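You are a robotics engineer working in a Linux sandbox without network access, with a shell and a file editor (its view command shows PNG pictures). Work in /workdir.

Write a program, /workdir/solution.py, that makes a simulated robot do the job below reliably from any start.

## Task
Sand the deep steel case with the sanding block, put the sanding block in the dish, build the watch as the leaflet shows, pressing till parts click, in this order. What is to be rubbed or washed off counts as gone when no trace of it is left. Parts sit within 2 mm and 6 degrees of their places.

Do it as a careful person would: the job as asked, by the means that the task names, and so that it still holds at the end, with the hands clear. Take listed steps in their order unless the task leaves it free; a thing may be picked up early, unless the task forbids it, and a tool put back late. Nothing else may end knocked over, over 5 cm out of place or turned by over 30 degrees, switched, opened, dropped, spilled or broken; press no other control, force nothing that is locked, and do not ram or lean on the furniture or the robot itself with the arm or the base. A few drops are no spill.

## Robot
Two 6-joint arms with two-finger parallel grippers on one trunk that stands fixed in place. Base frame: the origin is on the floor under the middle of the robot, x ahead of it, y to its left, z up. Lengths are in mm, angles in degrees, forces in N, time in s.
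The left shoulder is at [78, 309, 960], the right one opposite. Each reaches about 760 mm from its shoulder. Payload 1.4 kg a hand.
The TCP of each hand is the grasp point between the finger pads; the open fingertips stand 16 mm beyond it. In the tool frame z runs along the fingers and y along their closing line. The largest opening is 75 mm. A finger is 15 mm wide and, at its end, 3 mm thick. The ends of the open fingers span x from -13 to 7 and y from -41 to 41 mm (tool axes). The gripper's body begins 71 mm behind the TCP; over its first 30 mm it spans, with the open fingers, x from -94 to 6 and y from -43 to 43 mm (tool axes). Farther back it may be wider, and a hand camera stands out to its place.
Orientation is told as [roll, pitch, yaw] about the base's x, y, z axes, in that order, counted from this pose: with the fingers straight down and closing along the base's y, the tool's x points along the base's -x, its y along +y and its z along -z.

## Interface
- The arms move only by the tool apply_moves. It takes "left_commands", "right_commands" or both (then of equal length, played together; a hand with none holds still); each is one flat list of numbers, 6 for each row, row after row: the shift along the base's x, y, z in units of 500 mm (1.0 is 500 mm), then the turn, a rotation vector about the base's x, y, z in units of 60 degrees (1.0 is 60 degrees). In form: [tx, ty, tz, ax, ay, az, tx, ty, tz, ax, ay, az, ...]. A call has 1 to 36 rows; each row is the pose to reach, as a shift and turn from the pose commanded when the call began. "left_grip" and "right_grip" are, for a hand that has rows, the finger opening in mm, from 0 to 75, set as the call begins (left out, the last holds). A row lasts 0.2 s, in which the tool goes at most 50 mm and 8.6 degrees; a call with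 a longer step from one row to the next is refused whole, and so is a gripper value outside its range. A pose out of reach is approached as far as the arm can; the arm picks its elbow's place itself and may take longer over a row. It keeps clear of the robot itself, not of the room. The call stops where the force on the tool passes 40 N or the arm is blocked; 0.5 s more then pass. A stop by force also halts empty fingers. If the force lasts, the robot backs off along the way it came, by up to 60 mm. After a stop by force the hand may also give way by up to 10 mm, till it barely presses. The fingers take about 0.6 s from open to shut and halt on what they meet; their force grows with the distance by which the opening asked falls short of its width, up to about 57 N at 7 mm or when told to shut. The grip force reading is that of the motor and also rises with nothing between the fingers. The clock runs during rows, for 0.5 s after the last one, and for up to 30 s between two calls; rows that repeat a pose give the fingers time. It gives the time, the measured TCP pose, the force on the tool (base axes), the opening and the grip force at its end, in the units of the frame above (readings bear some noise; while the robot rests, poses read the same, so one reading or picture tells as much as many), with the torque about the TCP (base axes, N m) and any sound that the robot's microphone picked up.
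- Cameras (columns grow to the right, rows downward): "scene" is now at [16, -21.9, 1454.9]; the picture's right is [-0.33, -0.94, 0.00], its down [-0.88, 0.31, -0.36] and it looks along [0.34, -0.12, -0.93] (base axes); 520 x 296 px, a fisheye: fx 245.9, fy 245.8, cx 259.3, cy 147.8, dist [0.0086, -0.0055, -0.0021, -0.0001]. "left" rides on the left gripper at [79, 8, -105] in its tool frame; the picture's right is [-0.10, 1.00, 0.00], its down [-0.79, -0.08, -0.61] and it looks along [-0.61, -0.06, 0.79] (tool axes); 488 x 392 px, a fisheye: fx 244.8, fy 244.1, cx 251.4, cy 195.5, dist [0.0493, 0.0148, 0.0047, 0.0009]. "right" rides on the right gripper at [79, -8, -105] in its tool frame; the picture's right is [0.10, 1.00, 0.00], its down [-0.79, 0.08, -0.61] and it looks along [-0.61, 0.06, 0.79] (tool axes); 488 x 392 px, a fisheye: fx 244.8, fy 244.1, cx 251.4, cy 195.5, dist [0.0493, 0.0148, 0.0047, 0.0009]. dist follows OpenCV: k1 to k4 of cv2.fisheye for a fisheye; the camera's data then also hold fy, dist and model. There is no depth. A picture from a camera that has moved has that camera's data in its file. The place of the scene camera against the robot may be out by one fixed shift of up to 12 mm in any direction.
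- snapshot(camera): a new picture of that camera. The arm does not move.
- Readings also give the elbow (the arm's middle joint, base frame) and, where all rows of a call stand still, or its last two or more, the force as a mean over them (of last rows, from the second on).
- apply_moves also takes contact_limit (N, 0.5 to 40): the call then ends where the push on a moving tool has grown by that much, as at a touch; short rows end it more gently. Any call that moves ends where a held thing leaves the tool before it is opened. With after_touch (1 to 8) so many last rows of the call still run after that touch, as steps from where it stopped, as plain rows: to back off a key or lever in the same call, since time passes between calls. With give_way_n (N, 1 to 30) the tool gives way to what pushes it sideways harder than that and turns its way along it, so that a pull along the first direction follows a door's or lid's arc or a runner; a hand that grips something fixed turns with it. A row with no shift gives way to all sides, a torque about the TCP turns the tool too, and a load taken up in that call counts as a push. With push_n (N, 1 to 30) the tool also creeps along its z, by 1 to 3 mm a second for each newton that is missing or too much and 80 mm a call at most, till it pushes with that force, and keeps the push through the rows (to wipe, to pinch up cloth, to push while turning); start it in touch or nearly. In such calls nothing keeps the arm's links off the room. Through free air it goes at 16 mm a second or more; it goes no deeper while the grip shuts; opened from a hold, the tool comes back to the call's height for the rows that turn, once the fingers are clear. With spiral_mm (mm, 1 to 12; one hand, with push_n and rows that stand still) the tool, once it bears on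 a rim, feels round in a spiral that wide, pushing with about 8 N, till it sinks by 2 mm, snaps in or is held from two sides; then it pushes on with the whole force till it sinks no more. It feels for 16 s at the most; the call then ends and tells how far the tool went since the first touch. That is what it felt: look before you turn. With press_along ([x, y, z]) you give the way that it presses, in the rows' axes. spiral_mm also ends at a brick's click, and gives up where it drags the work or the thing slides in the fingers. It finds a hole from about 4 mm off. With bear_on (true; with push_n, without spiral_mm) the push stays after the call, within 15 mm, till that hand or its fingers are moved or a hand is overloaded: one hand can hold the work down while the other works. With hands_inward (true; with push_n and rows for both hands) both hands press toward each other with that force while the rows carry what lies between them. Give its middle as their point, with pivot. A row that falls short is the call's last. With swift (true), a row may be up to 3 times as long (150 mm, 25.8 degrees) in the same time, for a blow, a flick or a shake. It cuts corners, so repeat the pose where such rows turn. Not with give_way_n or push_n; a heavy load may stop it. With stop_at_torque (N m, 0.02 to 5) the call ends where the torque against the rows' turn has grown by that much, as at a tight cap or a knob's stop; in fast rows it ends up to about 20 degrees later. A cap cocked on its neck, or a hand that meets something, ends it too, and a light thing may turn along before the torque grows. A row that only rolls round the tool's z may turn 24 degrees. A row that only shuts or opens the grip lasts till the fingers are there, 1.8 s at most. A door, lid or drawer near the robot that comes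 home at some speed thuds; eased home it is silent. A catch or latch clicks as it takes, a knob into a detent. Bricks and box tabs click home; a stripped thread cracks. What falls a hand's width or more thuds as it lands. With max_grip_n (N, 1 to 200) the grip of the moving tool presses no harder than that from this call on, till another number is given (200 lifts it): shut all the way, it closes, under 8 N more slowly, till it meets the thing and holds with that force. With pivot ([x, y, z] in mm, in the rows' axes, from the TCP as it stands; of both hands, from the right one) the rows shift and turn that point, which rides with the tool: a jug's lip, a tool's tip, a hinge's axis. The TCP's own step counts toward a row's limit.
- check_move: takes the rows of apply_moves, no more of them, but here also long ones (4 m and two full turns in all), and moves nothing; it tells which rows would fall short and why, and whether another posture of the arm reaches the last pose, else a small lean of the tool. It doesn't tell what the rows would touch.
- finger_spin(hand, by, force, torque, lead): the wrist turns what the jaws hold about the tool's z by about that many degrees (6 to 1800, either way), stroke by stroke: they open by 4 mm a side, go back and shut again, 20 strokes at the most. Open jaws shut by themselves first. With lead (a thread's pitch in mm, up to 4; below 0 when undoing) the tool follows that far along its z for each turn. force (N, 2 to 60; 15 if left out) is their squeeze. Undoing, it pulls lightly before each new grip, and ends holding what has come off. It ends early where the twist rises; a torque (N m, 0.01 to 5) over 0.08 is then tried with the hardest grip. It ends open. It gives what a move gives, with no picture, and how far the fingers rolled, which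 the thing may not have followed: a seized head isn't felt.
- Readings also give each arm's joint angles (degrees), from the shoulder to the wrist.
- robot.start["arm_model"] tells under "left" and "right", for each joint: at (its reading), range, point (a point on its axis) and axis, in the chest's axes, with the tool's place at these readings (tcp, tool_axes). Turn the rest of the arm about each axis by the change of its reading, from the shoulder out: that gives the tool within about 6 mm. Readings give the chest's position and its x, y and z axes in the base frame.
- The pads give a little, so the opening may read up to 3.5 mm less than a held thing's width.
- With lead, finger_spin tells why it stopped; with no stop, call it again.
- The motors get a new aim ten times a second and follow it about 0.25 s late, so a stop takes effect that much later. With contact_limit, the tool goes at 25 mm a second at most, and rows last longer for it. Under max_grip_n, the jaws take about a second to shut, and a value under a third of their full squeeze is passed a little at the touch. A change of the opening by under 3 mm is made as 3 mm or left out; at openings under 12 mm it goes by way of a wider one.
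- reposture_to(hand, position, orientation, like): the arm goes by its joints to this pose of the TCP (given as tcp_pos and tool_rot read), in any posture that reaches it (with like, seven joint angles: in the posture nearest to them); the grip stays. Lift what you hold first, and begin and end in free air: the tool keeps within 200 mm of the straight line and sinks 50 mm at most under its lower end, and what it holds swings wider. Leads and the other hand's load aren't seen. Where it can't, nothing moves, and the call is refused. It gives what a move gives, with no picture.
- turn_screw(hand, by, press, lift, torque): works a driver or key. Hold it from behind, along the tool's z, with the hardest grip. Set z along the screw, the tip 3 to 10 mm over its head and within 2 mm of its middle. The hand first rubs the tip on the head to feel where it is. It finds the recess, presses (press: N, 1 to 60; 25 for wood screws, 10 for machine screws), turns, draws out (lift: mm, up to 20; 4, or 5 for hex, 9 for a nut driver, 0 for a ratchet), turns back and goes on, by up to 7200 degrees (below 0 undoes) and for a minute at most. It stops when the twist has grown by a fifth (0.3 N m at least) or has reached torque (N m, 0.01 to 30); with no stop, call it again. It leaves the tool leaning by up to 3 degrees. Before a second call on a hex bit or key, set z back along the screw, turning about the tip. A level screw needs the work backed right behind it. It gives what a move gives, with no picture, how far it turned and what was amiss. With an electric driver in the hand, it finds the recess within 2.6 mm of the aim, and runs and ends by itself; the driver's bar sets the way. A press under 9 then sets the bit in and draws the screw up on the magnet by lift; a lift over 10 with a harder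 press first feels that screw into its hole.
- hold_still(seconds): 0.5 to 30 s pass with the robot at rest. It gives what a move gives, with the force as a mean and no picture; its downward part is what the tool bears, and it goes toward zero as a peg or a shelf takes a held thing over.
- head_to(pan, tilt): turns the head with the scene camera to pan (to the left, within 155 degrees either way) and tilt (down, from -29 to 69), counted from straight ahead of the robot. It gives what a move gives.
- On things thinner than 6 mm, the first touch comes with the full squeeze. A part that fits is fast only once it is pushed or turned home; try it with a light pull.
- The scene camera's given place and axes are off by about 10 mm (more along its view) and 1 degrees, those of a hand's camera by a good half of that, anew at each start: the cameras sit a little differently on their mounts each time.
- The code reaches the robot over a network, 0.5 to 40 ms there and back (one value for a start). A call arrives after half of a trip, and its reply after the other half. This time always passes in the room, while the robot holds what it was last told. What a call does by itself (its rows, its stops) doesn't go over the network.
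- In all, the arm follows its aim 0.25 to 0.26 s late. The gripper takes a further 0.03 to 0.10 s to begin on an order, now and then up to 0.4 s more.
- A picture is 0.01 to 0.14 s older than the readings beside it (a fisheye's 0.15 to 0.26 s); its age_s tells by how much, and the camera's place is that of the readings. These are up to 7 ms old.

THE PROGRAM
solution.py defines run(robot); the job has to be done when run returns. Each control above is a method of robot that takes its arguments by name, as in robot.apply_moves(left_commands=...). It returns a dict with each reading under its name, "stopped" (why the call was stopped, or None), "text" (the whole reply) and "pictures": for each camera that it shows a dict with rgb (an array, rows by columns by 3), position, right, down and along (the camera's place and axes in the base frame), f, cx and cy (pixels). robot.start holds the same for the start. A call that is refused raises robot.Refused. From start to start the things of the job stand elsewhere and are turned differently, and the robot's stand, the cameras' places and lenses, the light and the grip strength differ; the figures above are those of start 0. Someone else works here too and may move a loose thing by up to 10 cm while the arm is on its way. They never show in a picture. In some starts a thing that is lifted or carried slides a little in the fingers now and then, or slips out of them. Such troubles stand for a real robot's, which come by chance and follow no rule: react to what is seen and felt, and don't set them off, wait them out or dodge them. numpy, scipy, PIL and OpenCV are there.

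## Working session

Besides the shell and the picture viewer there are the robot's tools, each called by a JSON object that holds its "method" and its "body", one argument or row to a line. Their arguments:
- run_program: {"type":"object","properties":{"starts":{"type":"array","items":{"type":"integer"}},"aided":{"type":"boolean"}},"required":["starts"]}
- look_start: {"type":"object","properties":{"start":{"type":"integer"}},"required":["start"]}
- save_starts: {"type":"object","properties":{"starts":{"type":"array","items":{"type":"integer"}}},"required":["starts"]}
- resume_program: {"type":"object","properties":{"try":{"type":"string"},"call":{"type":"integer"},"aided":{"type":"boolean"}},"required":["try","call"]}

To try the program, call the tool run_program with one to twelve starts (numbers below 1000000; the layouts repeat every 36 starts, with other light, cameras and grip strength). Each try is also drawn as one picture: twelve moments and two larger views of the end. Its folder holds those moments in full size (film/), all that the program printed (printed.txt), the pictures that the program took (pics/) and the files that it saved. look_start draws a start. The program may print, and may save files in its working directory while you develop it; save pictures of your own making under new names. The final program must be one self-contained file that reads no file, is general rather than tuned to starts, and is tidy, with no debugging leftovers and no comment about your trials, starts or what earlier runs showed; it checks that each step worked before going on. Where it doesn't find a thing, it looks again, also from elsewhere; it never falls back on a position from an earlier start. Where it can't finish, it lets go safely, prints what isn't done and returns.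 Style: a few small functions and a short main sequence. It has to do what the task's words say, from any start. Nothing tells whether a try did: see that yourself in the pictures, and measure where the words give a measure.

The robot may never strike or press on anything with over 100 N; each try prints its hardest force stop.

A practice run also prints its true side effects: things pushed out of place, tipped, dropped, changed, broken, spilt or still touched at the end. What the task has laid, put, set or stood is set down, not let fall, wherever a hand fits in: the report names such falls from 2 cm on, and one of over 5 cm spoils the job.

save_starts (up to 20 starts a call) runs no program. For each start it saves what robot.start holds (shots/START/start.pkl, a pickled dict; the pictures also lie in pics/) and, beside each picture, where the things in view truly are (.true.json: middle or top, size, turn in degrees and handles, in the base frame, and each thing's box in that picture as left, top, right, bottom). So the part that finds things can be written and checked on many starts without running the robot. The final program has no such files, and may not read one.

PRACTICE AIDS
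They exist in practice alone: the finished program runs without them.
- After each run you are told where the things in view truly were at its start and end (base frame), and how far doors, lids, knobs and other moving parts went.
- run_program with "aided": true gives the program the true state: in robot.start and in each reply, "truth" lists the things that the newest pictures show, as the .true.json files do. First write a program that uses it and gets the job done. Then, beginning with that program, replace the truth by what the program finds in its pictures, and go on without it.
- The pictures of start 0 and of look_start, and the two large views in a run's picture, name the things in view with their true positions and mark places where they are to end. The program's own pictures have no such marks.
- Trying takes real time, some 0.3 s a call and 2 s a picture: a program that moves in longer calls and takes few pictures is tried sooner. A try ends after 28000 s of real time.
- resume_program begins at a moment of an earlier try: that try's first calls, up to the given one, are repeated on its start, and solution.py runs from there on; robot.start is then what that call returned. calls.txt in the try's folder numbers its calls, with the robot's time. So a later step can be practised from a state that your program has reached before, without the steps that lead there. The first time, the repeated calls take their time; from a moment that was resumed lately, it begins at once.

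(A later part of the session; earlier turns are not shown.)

```bash
cd /workdir && wc -l src/*.py && cat src/40_arm.py
```

```text
  104 src/10_geometry.py
  107 src/20_shapes.py
  103 src/25_things.py
  166 src/30_view.py
  139 src/35_search.py
  267 src/40_arm.py
  181 src/50_bench.py
  112 src/60_plan.py
  243 src/70_handle.py
  248 src/80_job.py
 1670 total

# ------------------------------------------------------------------ the arms

JOINTS = [0, 1, 3, 4, 5, 6]  # the third reading is no joint on these arms
STIFFNESS = np.array([80, 80, 80, 10, 10, 10.0])  # N m a radian
SAG = np.array([0, -.18, .12, -.39, 0, 0])  # degrees that a joint gives for each mm that a degree lifts the tool
DRIFT = np.diag([.1, .1, .1, .2, .2, .2, .3, .3, .3]) ** 2  # how much an arm's errors may change from look to look
TIP = (0, 0, 17)  # between the fingertips
TIP_CORNERS = (6.5, 0, 17), (-5.5, 0, 17)
CRUISE = TABLE + 46  # nothing but the leaflets stands this high


def fingertips(yaw, lean):
    """The tool's pose with its fingertips' lowest corner at the origin; lean points them away from the camera."""
    corner, inset = np.interp(lean, [-8, 8], [-5.5, 6.5]), np.interp(lean, [-25, -8, 8, 30], [-1, -3, 3, 1.5])
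    tool = frame(turn([0, -lean, 0]) @ FINGERS_DOWN) @ at(-corner, 0, -17)
    return at(yaw=yaw) @ at(-inset) @ tool


def finger_outline(width):
    """The fingers' outline as the hand camera sees it, in the tool's frame."""
    rows, sight = [], np.array([-.5, 0, .86])
    lines = (((6.5, 2.62, 16), (6.5, 7.39, -10.86), (0, 1, 0), 12), ((6.5, .3, 16), (6.5, 2.3, 16), (0, 0, 1), 4),
             ((6.5, 7.39, -10.86), (6.65, 15.12, -30), (0, 1, 0), 20), ((6.5, 0, 16), (-5.57, 0, 16), (0, -1, 0), 5),
             ((-5.57, 0, 16), (-30, .68, -12), (0, -1, 0), 20))
    for side in ([1, 1, 1], [1, -1, 1]):
        for start, end, out, count in lines:
            start, end = (np.add(point, [0, width / 2, 0]) * side for point in (start, end))
            rows += [[*(start + share * (end - start)), *(end - start) / norm(end - start), *sight, *-sight,
                      *np.multiply(out, side), *DARK] for share in (np.arange(count) + .5) / count]
    return Thing("fingers", [], [np.array(rows)])


def hand_hulls(width):
    """Corners of the convex pieces of the hand: two for each finger, the body and the camera."""
    tip = [(x, y, 16) for x in (6.5, -5.6) for y in (0, 2.6)]
    middle = [(x, y, -11) for x in (6.5, -30) for y in (0, 7.4)]
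    root = [(7, 0, -56), (7, 27, -56), (-60, 0, -40), (-60, 20, -50)]
    fingers = [np.add(piece, [0, width / 2, 0]) * [1, side, 1]
               for side in (1, -1) for piece in (tip + middle, middle + root)]
    body = [(x, y, z) for x in (-94, -45, 8) for y in np.linspace(-1, 1, 3) * max(45, width / 2 + 28) for z in (-60, -100)]
    camera = [(x, y, z) for x in (65, 95) for y in (-28, 28) for z in (-94, -122)]
    return [*fingers, np.array(body, float), np.array(camera, float)]


class Chain:
    """An arm's kinematics; each method takes any number of poses at once."""

    def __init__(self, model, chest):
        self.home, self.limits = np.array(model["at"])[JOINTS], np.array(model["range"])[JOINTS]
        self.axes = np.array(model["axis"])[JOINTS]
        self.axes /= norm(self.axes, axis=1)[:, None]
        self.points = np.array(model["point"])[JOINTS] + chest
        left, _, right = np.linalg.svd(np.array(model["tool_axes"]).T)
        self.tool = frame(left @ right, np.add(model["tcp"], chest))

    def forward(self, angles):
        """The tool's pose and how it changes with each joint (mm and degrees a degree)."""
        pose = np.broadcast_to(np.eye(4), (*angles.shape[:-1], 4, 4))
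        axes, points = [], []
        for k, (axis, point) in enumerate(zip(self.axes, self.points)):
            axes.append(pose[..., :3, :3] @ axis)
            points.append(pose[..., :3, :3] @ point + pose[..., :3, 3])
            cross = np.zeros((4, 4))
            cross[:3, :3], cross[:3, 3] = np.cross(np.eye(3), axis), np.cross(point, axis)
            angle = np.radians(angles[..., k] - self.home[k])[..., None, None]
            pose = pose @ (np.eye(4) + np.sin(angle) * cross + (1 - np.cos(angle)) * cross @ cross)
        pose = pose @ self.tool
        rates = [np.concatenate([np.radians(np.cross(axis, pose[..., :3, 3] - point)), axis], -1)
                 for axis, point in zip(axes, points)]
        return pose, np.stack(rates, -1)

    def bearing(self, pose):
        return np.degrees(np.arctan2(pose[..., 1, 3] - self.points[0, 1], pose[..., 0, 3] - self.points[0, 0]))

    def solve(self, pose):
        """Joint angles for a pose; far beyond the limits where it is out of reach."""
        swing = self.bearing(pose) - self.bearing(self.tool)
        angles = np.broadcast_to([0, 50, 60, 60, 90, 0.0], (*pose.shape[:-2], 6)).copy()
        angles[..., 0] = wrap(self.home[0] + swing * self.axes[0, 2])
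        angles[..., 5] = wrap(self.home[5] + (yaw_of(pose) - yaw_of(self.tool) - swing) * self.axes[5, 2])
        for _ in range(14):
            now, rates = self.forward(angles)
            miss = np.concatenate([pose[..., :3, 3] - now[..., :3, 3], turn_of(pose @ inv(now))], -1)
            step = np.linalg.solve(rates + 1e-9 * np.eye(6), miss[..., None])[..., 0]
            angles += step * 20 / np.maximum(abs(step).max(-1, keepdims=True), 20)
        return np.where(abs(miss).max(-1, keepdims=True) < .05, angles, 999)

    def room(self, angles):
        """Degrees to the nearest limit, or mm to where the arm is stretched out if that is less."""
        bend = angles[..., 2] - 12
        return np.minimum(np.minimum(angles - self.limits[:, 0], self.limits[:, 1] - angles).min(-1), bend * abs(bend) / 50)


class Arm:
    """One arm. Its joints are read with offsets and its place with a shift; looks at known things tell both."""

    def __init__(self, robot, side):
        self.robot, self.side = robot, side
        self.chain = Chain(robot.start["arm_model"][side], np.array(robot.start["chest position"]))
        self.errors = np.array([0, -2.1, 1.2, .8, 0, 0, 6, 0, -3])
        self.doubt = np.diag([1.5, .7, .7, 2.5, 2.5, 3, 20, 20, 10]) ** 2
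        self.balance, self.tied, self.clicks = 1.0, False, 0
        self.lags = []  # by how much the tool trailed its aim when it came down here
        self.shunned = []  # tool poses at which something went wrong
        self.load = self.held = None  # the thing in the fingers, and its pose in the tool's frame
        self.note(robot.start)
        self.aim = self.read
        self.mount = self.find_mount(robot.start["pictures"][side])

    def find_mount(self, picture):
        """Where the camera truly sits on the hand, from the outline of the fingers."""
        given = inv(self.read) @ camera_pose(picture)
        view, fingers = View(picture, given), finger_outline(self.width)
        return inv(best_of(view.fit(fingers, at(*shift), (4, 4, 4, .5, .5, .5), (16, 12, 8, 5, 3, 2))
                           for shift in (np.zeros(3), *6 * np.eye(3), *-6 * np.eye(3))).pose) @ given

    def note(self, reply):
        self.readings = place, rot, angles = [list(map(float, reply[f"{self.side}_{name}"]))
                                              for name in ("tcp_pos", "tool_rot", "joint angles")]
        self.read = frame(Rotation.from_euler("xyz", rot, degrees=True).as_matrix() @ FINGERS_DOWN, place)
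        self.angles = self.chain.solve(self.read)
        if self.angles[0] == 999:
            self.angles = np.array(angles)[JOINTS]
        self.width = reply[self.side + "_grip_width"]
        self.clicks += sum(line.count("snap") for line in reply["text"].splitlines() if line.startswith("heard"))

    def sag(self, angles):
        return SAG * self.chain.forward(angles)[1][..., 2, :]

    def truly(self, angles, errors):
        """Where the tool truly is at these readings of the joints."""
        pose = self.chain.forward(angles + errors[..., :6] + self.sag(angles))[0]
        pose[..., :3, 3] += errors[..., 6:]
        return pose

    def joints(self, pose):
        """What the joints read when the tool truly is at this pose."""
        angles = self.chain.solve(at(*-self.errors[6:]) @ pose) - self.errors[:6]
        return angles - self.sag(angles - self.sag(angles))

    @property
    def pose(self):
        return self.truly(self.angles, self.errors)

    def look(self):
        self.note(self.robot.hold_still(seconds=.6))  # a picture is older than the readings
        picture = self.robot.snapshot(camera=self.side)["pictures"][self.side]
        view = View(picture, self.pose @ self.mount, self.balance, self.angles)
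        for hull in hand_hulls(self.width)[:-1]:
            view.hide(carry(self.pose, hull))
        return view

    def anchor(self, view, seen, known):
        """Learns from the fit of a fixed thing that is seen elsewhere than it is known to be."""
        trials = self.errors + 1e-2 * np.vstack([np.zeros(9), np.eye(9)])
        gaps = inv(known) @ self.truly(view.angles, trials) @ self.mount @ inv(view.pose) @ seen.pose
        misses = np.c_[gaps[:, :3, 3], turn_of(gaps)]
        rates, noise = (misses[1:] - misses[0]).T * 1e2, inv(seen.certainty)
        noise *= 4 + 150 * np.trace(noise[3:, 3:])
        self.doubt += DRIFT
        gain = self.doubt @ rates.T @ inv(rates @ self.doubt @ rates.T + noise)
        self.errors = self.errors - gain @ misses[0]
        self.doubt -= gain @ rates @ self.doubt
        view.pose = self.truly(view.angles, self.errors) @ self.mount

    def play(self, aims, step=45, opening=None, **options):
        """Commands these poses (as the motors read them) at up to step mm a row; tells whether all were run."""
        if opening is not None:
            options[self.side + "_grip"] = float(np.clip(opening, 0, 75))
        path, swing = [], 24 if options.get("swift") else 8
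        for start, end in zip([self.aim, *aims], aims):
            count = int(max(norm(end[:3, 3] - start[:3, 3]) / step, norm(turn_of(end @ inv(start))) / swing)) + 1
            path += [between(start, end, (k + 1) / count) for k in range(count)]
        for first in range(0, len(path), 36):
            rows = path[first:first + 36]
            options[self.side + "_commands"] = [
                float(number) for aim in rows
                for number in (*(aim[:3, 3] - self.aim[:3, 3]) / 500, *turn_of(aim @ inv(self.aim)) / 60)]
            try:
                reply = self.robot.apply_moves(**options)
            except self.robot.Refused as refusal:
                raise Trouble(f"a move was refused: {refusal}") from None
            self.note(reply)
            stopped = reply["stopped"] or "out of reach" in reply["text"]
            self.aim = self.read if stopped else rows[-1]
            if self.load and self.width < self.load.width - 6:
                lost, self.load = self.load, None
                lost.pose = levelled(self.pose @ self.held, TABLE)
                raise Trouble(f"the {lost.name} slipped out")
            if stopped:
                return False
        return True

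    def insist(self, went_well, pose, what_else):
        if not went_well:
            self.shunned.append(pose)
            raise Trouble(f"the {self.side} arm {what_else}")

    def rise(self, by, step=12, aside=0.0):
        return self.play([at(*by * UP + aside) @ self.aim] * 2, step)

    def grip(self, opening, sink=0.0, **options):
        """Moving fingers shake the arm loose, so it is told to stay where it is, or to sink by so much."""
        aim = at(z=-sink) @ self.read
        if sink:
            self.play([aim] * 2, 3)
        self.play([aim] * 4, opening=opening, **options)

    def regain(self):
        """Makes the pose that is read the commanded one, which gets out of step at stops and near the limits."""
        place, rot, angles = self.readings
        with suppress(self.robot.Refused):
            self.robot.reposture_to(hand=self.side, position=place, orientation=rot, like=angles)
            self.aim = self.read

    def lowest(self, poses):
        """The height of the lowest point of the fingertips and the load, at these tool poses."""
        points = [TIP, *(carry(self.held, self.load.corners) if self.load else ())]
        return (poses[..., 2, :3] @ np.transpose(points)).min(-1) + poses[..., 2, 3]

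    def travel(self, pose, opening=None):
        """Rises over the things on the table and swings by the joints to a pose, or to over it."""
        if self.lowest(self.pose) < CRUISE - 5:
            self.rise(CRUISE - self.lowest(self.pose))
        goal = self.joints(at(z=max(CRUISE - self.lowest(pose), 0)) @ pose)
        self.insist(self.chain.room(goal) > -8, pose, "can't reach")
        self.doubt += DRIFT * norm(goal - self.angles) / 20
        rows = int(1.6 * norm((goal - self.angles) / [3, 3, 3, 5, 5, 5])) + 2
        shares = np.sin(np.arange(rows + 1) / rows * np.pi / 2) ** 2
        path = self.chain.forward(self.angles + shares[:, None] * (goal - self.angles))[0]
        path[:, 2, 3] += np.interp(shares, [0, 1], self.lowest(path[[0, -1]])) - self.lowest(path)
        self.insist(self.play([*path[1:], path[-1]], opening=opening), pose, "was stopped on its way")
        self.lags = []
        if self.chain.room(self.angles) > 3:
            self.regain()

    def park(self):
        pose = at(260, 420 * np.sign(self.chain.points[0, 1]), TABLE + 180) @ fingertips(0, 0)
        if apart(self.pose, pose) > 40:
            self.travel(pose)

    def arrive(self, pose, aside=0.0):
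        """Comes down on a pose with all joints moving, and makes up for the lag that they show on the way."""
        angles = self.joints(pose)
        self.insist(self.chain.room(angles) > -8, pose, "can't reach")
        starts = self.joints(np.array([frame(turn([*tilt, 0]) @ pose[:3, :3], pose[:3, 3] + 21 * UP + aside)
                                       for tilt in disc(4.4, sides=12)]))
        best = np.argmax(np.minimum(abs(starts - angles).min(1), self.chain.room(starts) + 3))
        self.insist(self.chain.room(starts[best]) > -8, pose, "can't reach")
        start, end = self.chain.forward(np.array([starts[best], angles]))[0]
        self.insist(self.play([start] * 2, 8), pose, "was stopped")
        for share in (.35, .65):
            self.play([between(start, end, share)] * 2, 4)
            self.lags.append([*(self.aim - self.read)[:3, 3], *turn_of(self.aim @ inv(self.read))])
        lag = np.mean(self.lags[-6:], 0)
        self.play([frame(turn(lag[3:]) @ end[:3, :3], end[:3, 3] + lag[:3])] * 2, 3)

    def straining(self, angles, force, point, most=np.inf):
        """The aim at which the soft joints, held at these angles, put just this force on a point of the tool.

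        The force is scaled down where that aim would lie over most mm away.
        """
        pose, rates = self.chain.forward(angles + self.errors[:6] + self.sag(angles))
        wrench = np.r_[np.degrees(force), np.cross(pose[:3, :3] @ point, force)]
        give = np.degrees(wrench @ rates / 1000 / STIFFNESS)
        return self.chain.forward(angles + give * min(1, most / norm(rates[:3] @ give)))[0]
```

```bash
cd /workdir && cat src/70_handle.py
```

```text
# ------------------------------------------------------------------ looking around

OVERVIEW = [(-110, 0, 235), (-85, 70, 235), (-85, -70, 235), (-165, 0, 215), (-130, 105, 215), (-130, -105, 215)]
CLOSE_UP = [(-45, 35, 165), (-45, -35, 165)]
ALONG_LUGS = [(0, 75), (-30, 75), (-45, 100), (-60, 130)]
SURVEY = {"left": [(40, 130), (-70, 190), (-150, 40)], "right": [(-150, -130), (-130, -300), (0, -220)]}


def look_at(bench, point, eyes=OVERVIEW, arms=None):
    """Takes a picture of a point with a hand's camera at one of these offsets from it."""
    camera = np.array([79, 0, -105])
    poses = np.array([frame(fingertips(yaw, lean)[:3, :3], np.add(point, eye)) @ at(*-camera)
                      for eye in eyes for yaw in range(-105, 106, 15) for lean in LEANS])
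    x, y, z = ((inv(poses) @ [*point, 1])[:, :3] - camera).T
    astray = ((np.degrees(np.arctan2(-x, z)) - 14) / 6) ** 2 + (np.degrees(np.arctan2(y, z)) / 15) ** 2
    arm, index = cheapest(bench, poses, 75, astray, arms=arms or bench.loaded)
    bench.use(arm)
    arm.travel(poses[index], None if arm.load else 75)
    return bench.look(arm)


def find_holder(bench, arm):
    """Ties an arm's readings to the holder; gives the view that shows it."""
    middle = (450, 0, TABLE) if bench.holder.pose is None else bench.holder.middle
    for offset in ((0, 0, 0), (90, 0, 0), (20, 90, 0), (20, -90, 0)):
        view = look_at(bench, np.add(middle, offset), arms=[arm])
        if arm.tied:
            return view
    raise Trouble("the holder is not to be seen")


def survey(bench):
    """Looks over the table, with both arms unless one is loaded, and notes where the loose things lie."""
    views = []
    for arm in bench.loaded or bench.arms:
        if not arm.tied:
            views.append(find_holder(bench, arm))
        views += [look_at(bench, carry(bench.holder.pose, (x, y, 0)), arms=[arm]) for x, y in SURVEY[arm.side]]
    for thing in bench.loose:
        if not bench.holding(thing):
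            bench.detect(views, thing)


def search(bench, thing, anew=False):
    """Looks for a thing around its last place, then all over the table."""
    last = bench.holder.middle - (100, 0, 0) if thing.pose is None else thing.middle
    if anew:
        thing.pose = None
    for offset in islice(bench.glances, 5):
        view = look_at(bench, (*last[:2] + offset, TABLE))
        for tray in bench.trays:  # it may have been moved with the tray that it lies on
            if tray is not thing:
                bench.detect([view], tray)
        if bench.detect([view], thing):
            return
    thing.pose = None
    survey(bench)
    if thing.pose is None:
        raise Trouble(f"the {thing.name} is not to be seen")


# ------------------------------------------------------------------ handling

def persist(step, *arguments, tries=12):
    """Repeats a step that runs into trouble."""
    for _ in range(tries):
        try:
            return step(*arguments)
        except (Trouble, ValueError, cv2.error) as trouble:  # the last two: a picture gave nothing to go by
            print(trouble)
    raise Defeat(f"{tries} tries have failed")


def settle(bench, arm, goal, point, within, below=0.0, aside=0.0):
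    """Brings a point of the tool to where goal() wants it, within so far along the holder's axes; gives the last view."""
    def miss():
        return carry(arm.pose, point) - carry(goal(), point)

    def near():
        return norm(miss() @ bench.holder.pose[:3, :3] / within) < 1 + attempt / 6

    bias = np.zeros(2)
    for attempt in range(10):
        arm.arrive(at(*-bias, -below) @ goal(), aside)
        bias = np.clip(bias + .4 * miss()[:2], -2, 2)
        if near() or attempt % 3 == 2:
            view = bench.look(arm)
            if near():
                return view
    arm.insist(False, goal(), "does not get to its place")


def hover(bench, thing, places, extra, then):
    """Brings the best hand over the thing and makes sure of where it lies; gives the arm and its hold."""
    watcher, searched = None, False
    for _ in range(6):
        arm, hold, _ = route(bench, thing, places, extra, then)
        gap = inv(arm.pose) @ thing.pose @ hold
        if arm is watcher and norm(turn_of(gap)) < 12 and apart(arm.pose, thing.pose @ hold) < 20:
            return arm, hold
        bench.use(arm)
        arm.travel(thing.pose @ hold, thing.width + 10)
        watcher = arm
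        if not bench.detect([bench.look(arm)], thing) and not searched:
            search(bench, thing)
            watcher, searched = None, True
    raise Trouble(f"the {thing.name} does not stay where it was seen")


def take(bench, thing, places, extra, then):
    """Grips and lifts a thing with a hold that serves for one of the places."""
    if thing.pose is None:
        search(bench, thing)
    try:
        arm, hold = hover(bench, thing, places, extra, then)
    except Trouble:
        search(bench, thing, anew=True)
        raise
    view = settle(bench, arm, lambda: thing.pose @ hold, TIP, (1.8, 1.8, 1.1 + thing.sink / 3))
    if thing in view.things or thing not in bench.straps:  # a strap that a finger has tipped up would be flipped over
        arm.grip(0, thing.sink, max_grip_n=thing.force)
    if abs(arm.width - thing.width) > 3.5:
        arm.shunned.append(arm.pose)
        arm.grip(thing.width + 10)
        search(bench, thing, anew=True)
        raise Trouble(f"the fingers missed the {thing.name}")
    arm.load, arm.held = thing, inv(arm.pose) @ thing.pose
    arm.held[1, 3] -= carry(arm.held, thing.centre)[1]
    arm.rise(20, 6, thing.aside * thing.pose[:3, 0])
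    bench.look(arm)


def land(bench, arm, base, place, within, below=0.0):
    """Lowers the load to a place on the base thing, aiming so far below it."""
    def goal():
        return base.pose @ place @ inv(arm.held)

    arm.travel(goal())
    if base not in bench.look(arm).things and base in bench.loose:
        search(bench, base)
        arm.travel(goal())
        bench.look(arm)
    settle(bench, arm, goal, arm.held[:3, 3], within, below, arm.load.aside * (base.pose @ place)[:3, 0])


def let_go(arm):
    thing, arm.load = arm.load, None
    thing.pose = arm.pose @ arm.held
    arm.grip(thing.width + 9)
    arm.rise(8, 4)
    arm.rise(17)


def set_aside(bench, arm, spot):
    land(bench, arm, bench.holder, inv(bench.holder.pose) @ spot, 3.5, 4)
    let_go(arm)


def fetch(bench, thing, base, places, extra=0.0, then=()):
    """Gets the thing into a hand that reaches one of the places on the base thing; gives the arm and the place."""
    for _ in range(4):
        if not bench.holding(thing):
            take(bench, thing, base.pose @ places, extra, then)
        arm, _, goal = route(bench, thing, base.pose @ places, extra)
        if isinstance(goal, int):
            return arm, places[goal]
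        set_aside(bench, arm, goal)
    raise Trouble(f"no hand gets the {thing.name} to the {base.name}")


def lay_down(bench, thing):
    """Lays a thing on a free spot of the table."""
    arm, place = fetch(bench, thing, bench.holder, inv(bench.holder.pose) @ free_spots(bench, thing))
    set_aside(bench, arm, bench.holder.pose @ place)


def reach_seat(bench, part, pads, opening, within, below=0.0):
    """Brings empty fingertips to one of these frames on a part's seat; gives the arm."""
    poses = np.array([bench.case.pose @ part.seat @ pad @ fingertips(0, lean) for pad in pads for lean in LEANS])
    arm, index = cheapest(bench, poses, opening, skip=part)
    bench.use(arm)
    arm.travel(poses[index], opening)
    bench.look(arm)
    settle(bench, arm, lambda: poses[index], TIP, within, below)
    return arm


def press(bench, part, pads, opening):
    """Presses a part into its seat, harder and harder; an arm keeps up the hardest push for a moment only."""
    arm = reach_seat(bench, part, pads, opening, (1.8, 1.8, 3.5), -.8)
    seat = bench.case.pose @ part.seat
    touch, point = arm.aim, carry(inv(arm.pose), seat[:3, 3])
    for force, step, most in ((5, 8, 60), (11, 8, 60), (18, 12, 60), (26, 20, 60), (38, 135, np.inf)):
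        free = arm.play([arm.straining(arm.angles, -force * UP, point, most)] * 2, step, swift=step > 50)
        if force == 5 and carry(inv(seat) @ arm.pose, TIP_CORNERS)[:, 2].min() < 1:  # the fingers have met nothing
            part.pose = None
        if bench.clicks or not free or part.pose is None:
            break
    if free:
        arm.play([touch], 15)
    arm.rise(25)


def twist(bench, arm, angle):
    """Turns the hand round the case's axis."""
    axis = arm.aim @ inv(arm.pose) @ bench.case.pose
    arm.play([axis @ at(yaw=share * angle) @ inv(axis) @ arm.aim for share in (.25, .5, .75, 1, 1)])


def pinch(bench, part, yaws, angle=0.0):
    """Closes the fingers lightly round the top of the case, which centres the part on it, and turns it by an angle."""
    arm = reach_seat(bench, part, [at(z=-.5, yaw=yaw) for yaw in yaws], 56, (1.4, 1.4, 2))
    arm.grip(0, max_grip_n=8)
    if angle:
        arm.rise(-2)
        twist(bench, arm, angle)
    arm.grip(56)
    arm.rise(25)


def sweep(bench, part, yaws):
    """Closes the fingers just over the rim of the case, which pushes in a part that hangs there."""
    arm = reach_seat(bench, part, [at(z=RIM - FLOOR, yaw=yaw) for yaw in yaws], 52, (1.2, 1.2, 1.2))
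    for _ in range(4):
        arm.grip(34, max_grip_n=8)
        too_low = arm.width > 38
        arm.grip(52)
        if not too_low:
            break
        arm.rise(1)
    arm.rise(25)


def spin_dial(bench, angle):
    """Turns the dial in the case with the fingertips on its face."""
    arm = reach_seat(bench, bench.dial, turns(at(z=6.4)), 24, (1.5, 1.5, 1.6), -1)
    for force in (6, 6, 6, 3):  # the wrist gives a little each time, till both fingers bear
        arm.play([arm.straining(arm.angles, -force * UP, TIP)] * 2, 6)
    twist(bench, arm, angle)
    arm.play([arm.read])
    arm.rise(25, 6)
```

```bash
cd /workdir && cat src/80_job.py
```

```text
# ------------------------------------------------------------------ the job

IN_DISH = turns(at(z=DISH_FLOOR))
FLOOR_MAP = np.dstack([*np.mgrid[-18:18:.5, -18:18:.5], np.full((72, 72), FLOOR)])
QUARTERS = (45, -45, -135, 135)
CROSSWISE = range(-60, -29, 15), range(30, 61, 15)
# The block is tipped, so that the flat of its sole bears on the rim in one quarter: its edges would catch.
ON_RIM = np.array([turns(at(yaw=angle) @ at(20.3, 0, RIM) @ frame(turn([0, 5, 0])) @ at(-4)) for angle in QUARTERS])


def watch_case(bench, sides=(1, -1)):
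    """Measures how the case is turned in the holder, from one of these ends of it; gives the view."""
    place = bench.case.pose[:3, 3]
    view = look_at(bench, place, [(x, side * y, 165) for x, y in ALONG_LUGS for side in sides])
    bench.case.pose = turned_to_lugs(view, bench.case, at(*place, yaw_of(bench.holder.pose)))
    bench.locate_case(view)
    return view


def rust_left(bench):
    """By how many per cent the brownest patch of the case's floor is browner than the floor at large."""
    view = watch_case(bench)
    pixels, eye = view.project(carry(bench.case.pose, FLOOR_MAP)), carry(inv(bench.case.pose), view.pose[:3, 3])
    at_rim = FLOOR_MAP + eye * (RIM - FLOOR) / eye[2]
    shown = view.shows(pixels) & (norm(np.array([FLOOR_MAP, at_rim])[..., :2], axis=3).max(0) < 15)
    if shown.sum() < 1000:
        arm = bench.active
        arm.insist(False, arm.pose, "does not see into the case")
    if view.sample(pixels, view.materials["yellow"])[shown].mean() > .7:
        raise Defeat("the case has left its holder")
    brown = np.log(view.sample(pixels).clip(1)) @ (100, 0, -100)
    patches = gaussian_filter(brown * shown, 5)[shown] / gaussian_filter(1.0 * shown, 5)[shown]
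    return patches.max() - np.median(patches)


def rub(arm, spot, strokes=40, force=8.0, reach=13.0):
    """Strokes the block along its length about the spot where it lies.

    The soft arm drags it by a sideways force, which is corrected by where each stroke ends.
    """
    def aim(side):
        push = spot[:3, :3] @ [side * drags[side], across, -force]
        pose = spot @ at(reach * side) @ inv(arm.held)
        return arm.straining(arm.joints(pose), push, carry(arm.held, (-reach * side, 0, 0)), most=60)

    sole, drags, across = arm.held[:3, 3], {1: .35 * force, -1: .35 * force}, 0.0
    on_rim = arm.play([arm.straining(arm.angles, -force * UP, sole)] * 2, 12)
    spot = frame(spot[:3, :3], carry(arm.pose, sole))
    for side in [1, -1] * (strokes // 2):
        if on_rim:
            free = arm.play([aim(side)] * 2, 35)
            x, y, _ = carry(inv(spot) @ arm.pose, sole)
            on_rim = free and abs(x) < 2 * reach and abs(y) < reach
            drags[side] = np.clip(drags[side] + .05 * (reach - side * x), 1, .7 * force)
            across -= .04 * y
    arm.play([arm.read] * 2, 20)
    arm.rise(20)
    arm.insist(on_rim, arm.pose, "lost its way on the rim")


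def sand_quarter(bench, quarter):
    """Sands one quarter of the case with a hold that leaves the arm some reach to spare."""
    arm = bench.holding(bench.block)
    if arm and carry(inv(arm.held), TIP)[2] < 4:  # the block has slid so far that the fingers would touch the case
        lay_down(bench, bench.block)
    farther = at(x=10) @ ON_RIM
    radial = (ON_RIM[quarter, :, :2, 0] @ polar(1, QUARTERS[quarter])) ** 2
    later = [*bench.case.pose @ farther, bench.dish.pose @ IN_DISH]
    arm, place = fetch(bench, bench.block, bench.case, farther[quarter], radial, later)
    place = at(x=-10) @ place @ at(-carry(inv(arm.held), TIP)[0])
    land(bench, arm, bench.case, place, (2.5, 2.5, 4), 1.5)
    rub(arm, bench.case.pose @ place)


def sand(bench):
    """Sands for one more round than it takes till no rust shows, for its last traces are too faint for the camera."""
    clean = 0
    for _ in range(5):
        for quarter in np.repeat(range(len(QUARTERS)), 2):
            persist(sand_quarter, bench, quarter)
        left = persist(rust_left, bench)
        clean += left < 6.5
        if clean == 2:
            return
    if left > 13:
        raise Defeat("the rust does not come off")


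def clear_dish(bench):
    """Lays a strap that is in the way on the bare table."""
    if bench.dish.pose is None:
        search(bench, bench.dish)
    for strap in [strap for strap in bench.straps if strap.pose is not None]:
        points = carry(inv(bench.dish.pose) @ strap.pose, strap.edges[:, :3])
        if bench.holding(strap) or (norm(points[:, :2], axis=1) < 36).any():
            lay_down(bench, strap)


def block_in_dish(bench):
    view = look_at(bench, bench.dish.middle)
    return bench.detect([view], bench.block) and apart(bench.block.pose, bench.dish.pose) < 20


def put_block_away(bench):
    if bench.dish.pose is None:
        search(bench, bench.dish)
    if bench.holding(bench.block) or not block_in_dish(bench):
        arm, place = fetch(bench, bench.block, bench.dish, IN_DISH)
        land(bench, arm, bench.dish, place, 3.5, 4)
        let_go(arm)
        if not block_in_dish(bench):
            raise Trouble("the block is not in the dish")


def lay_on_case(bench, part, places, within, extra=0.0):
    """Lets a part go just over one of these places on the case."""
    arm, place = fetch(bench, part, bench.case, at(z=part.drop) @ places, extra)
    land(bench, arm, bench.case, place, within)
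    let_go(arm)
    part.pose = bench.case.pose @ at(z=-part.drop) @ place
    bench.look(arm)


def seen_seated(bench, part):
    return any(part in look_at(bench, part.middle, [eye]).things and bench.seated(part, part.pose) for eye in CLOSE_UP)


def drop_in(bench, part, places):
    """The ring and the dial lie loose on the floor of the case."""
    if not bench.at_seat(part):
        lay_on_case(bench, part, places, (.9, .9, 2.5))
    for yaws in (*CROSSWISE, None):
        if seen_seated(bench, part):
            return
        if yaws and bench.at_seat(part):
            sweep(bench, part, yaws)
    search(bench, part, anew=True)
    raise Trouble(f"the {part.name} is not in its seat")


def fit_ring(bench):
    drop_in(bench, bench.ring, turns(bench.ring.seat))
    bench.fitted(bench.ring)


def fit_dial(bench):
    """Twelve o'clock goes toward the lugs, however the case is turned."""
    dial = bench.dial
    if not bench.holding(dial):
        watch_case(bench)
    drop_in(bench, dial, dial.seat[None])
    for allowed in (3.5, 4, 4.5, 5, 5.5, 5.5, 6):
        watch_case(bench)
        askew = yaw_of(inv(bench.case.pose) @ dial.pose)
        if abs(askew) < allowed:
            return bench.fitted(dial)
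        spin_dial(bench, -askew)
    raise Trouble("the dial is askew")


def click_in(bench, part, pad_sets, opening):
    """Presses a part that lies at its seat till it clicks; tells whether it did, else notes where it lies."""
    for pads in pad_sets:
        if not bench.clicks and bench.at_seat(part):
            press(bench, part, pads, opening)
    if not bench.clicks:
        bench.detect([look_at(bench, bench.case.middle)], part)
        return False
    bench.fitted(part)
    return True


def fit_cover(bench, part, height, opening):
    """The glass and the bezel are not gripped again on the case, which would lift it, but nudged to its middle."""
    if not bench.at_seat(part):
        lay_on_case(bench, part, turns(part.seat), (.8, .8, 1.6))
    if not click_in(bench, part, [turns(at(z=height), 15)], opening):
        for yaws in CROSSWISE:
            if bench.at_seat(part):
                pinch(bench, part, yaws)
        raise Trouble(f"the {part.name} did not click")


def straighten(bench, side):
    """Turns the case by its bezel till the lugs at this end point along the bar that is to bear the strap."""
    for _ in range(4):
        watch_case(bench, [side])
        askew = yaw_of(inv(bench.holder.pose) @ bench.case.pose)
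        if abs(askew) < 2.7:
            return
        pinch(bench, bench.bezel, range(0, 360, 15), -askew)


def strap_pads(rise):
    """One fingertip goes on the strap; the other, higher by rise, goes on the glass and keeps the case from tipping."""
    slope = frame(turn([0, np.degrees(np.arcsin(rise / 40.6)), 0]))
    return [at(9, 0, 5.3, swing) @ slope @ at(-20.3, yaw=yaw) for swing in range(-12, 13, 6) for yaw in (90, -90)]


def fit_strap(bench, strap):
    if not bench.holding(strap):
        straighten(bench, np.sign(strap.seat[1, 3]))
    rolls = np.array([0, 7, -7, 14, -14])
    if not bench.clicks:
        places = strap.seat @ np.array([frame(turn([roll, 0, 0])) for roll in rolls])
        lay_on_case(bench, strap, places, (.45, 1, 2.5), abs(rolls) / 2)
    if not click_in(bench, strap, [strap_pads(11), strap_pads(12.5)], 38):
        raise Trouble(f"the {strap.name} did not click")


def finish(bench, arm):
    """Sets down what the hand still holds, if need be right where it is, and takes the hand away."""
    try:
        if arm.load:
            persist(lay_down, bench, arm.load, tries=3)
    except Defeat:
        if arm.load:
            arm.play([at(z=TABLE - arm.lowest(arm.pose)) @ arm.aim], 5, contact_limit=10)
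            let_go(arm)
    arm.park()


def run(robot):
    bench = Bench(robot)
    steps = [("finding the things", survey),
             ("clearing the dish", clear_dish),
             ("sanding the case", sand),
             ("putting the block in the dish", put_block_away),
             ("fitting the ring", fit_ring),
             ("fitting the dial", fit_dial),
             ("fitting the glass", fit_cover, bench.glass, 5, 8),
             ("fitting the bezel", fit_cover, bench.bezel, 6.8, 39),
             ("fitting the buckle strap", fit_strap, bench.buckle),
             ("fitting the tail strap", fit_strap, bench.tail),
             ("making sure that the block is still in the dish", put_block_away)]
    for number, (_, step, *arguments) in enumerate(steps):
        try:
            persist(step, bench, *arguments)
        except Defeat as failure:
            print(f"{failure}; not done: {', '.join(name for name, *_ in steps[number:])}")
            break
    for arm in bench.arms:
        try:
            persist(finish, bench, arm, tries=3)
        except Defeat as failure:
            print(f"{failure}; not done: taking the {arm.side} hand away")
```

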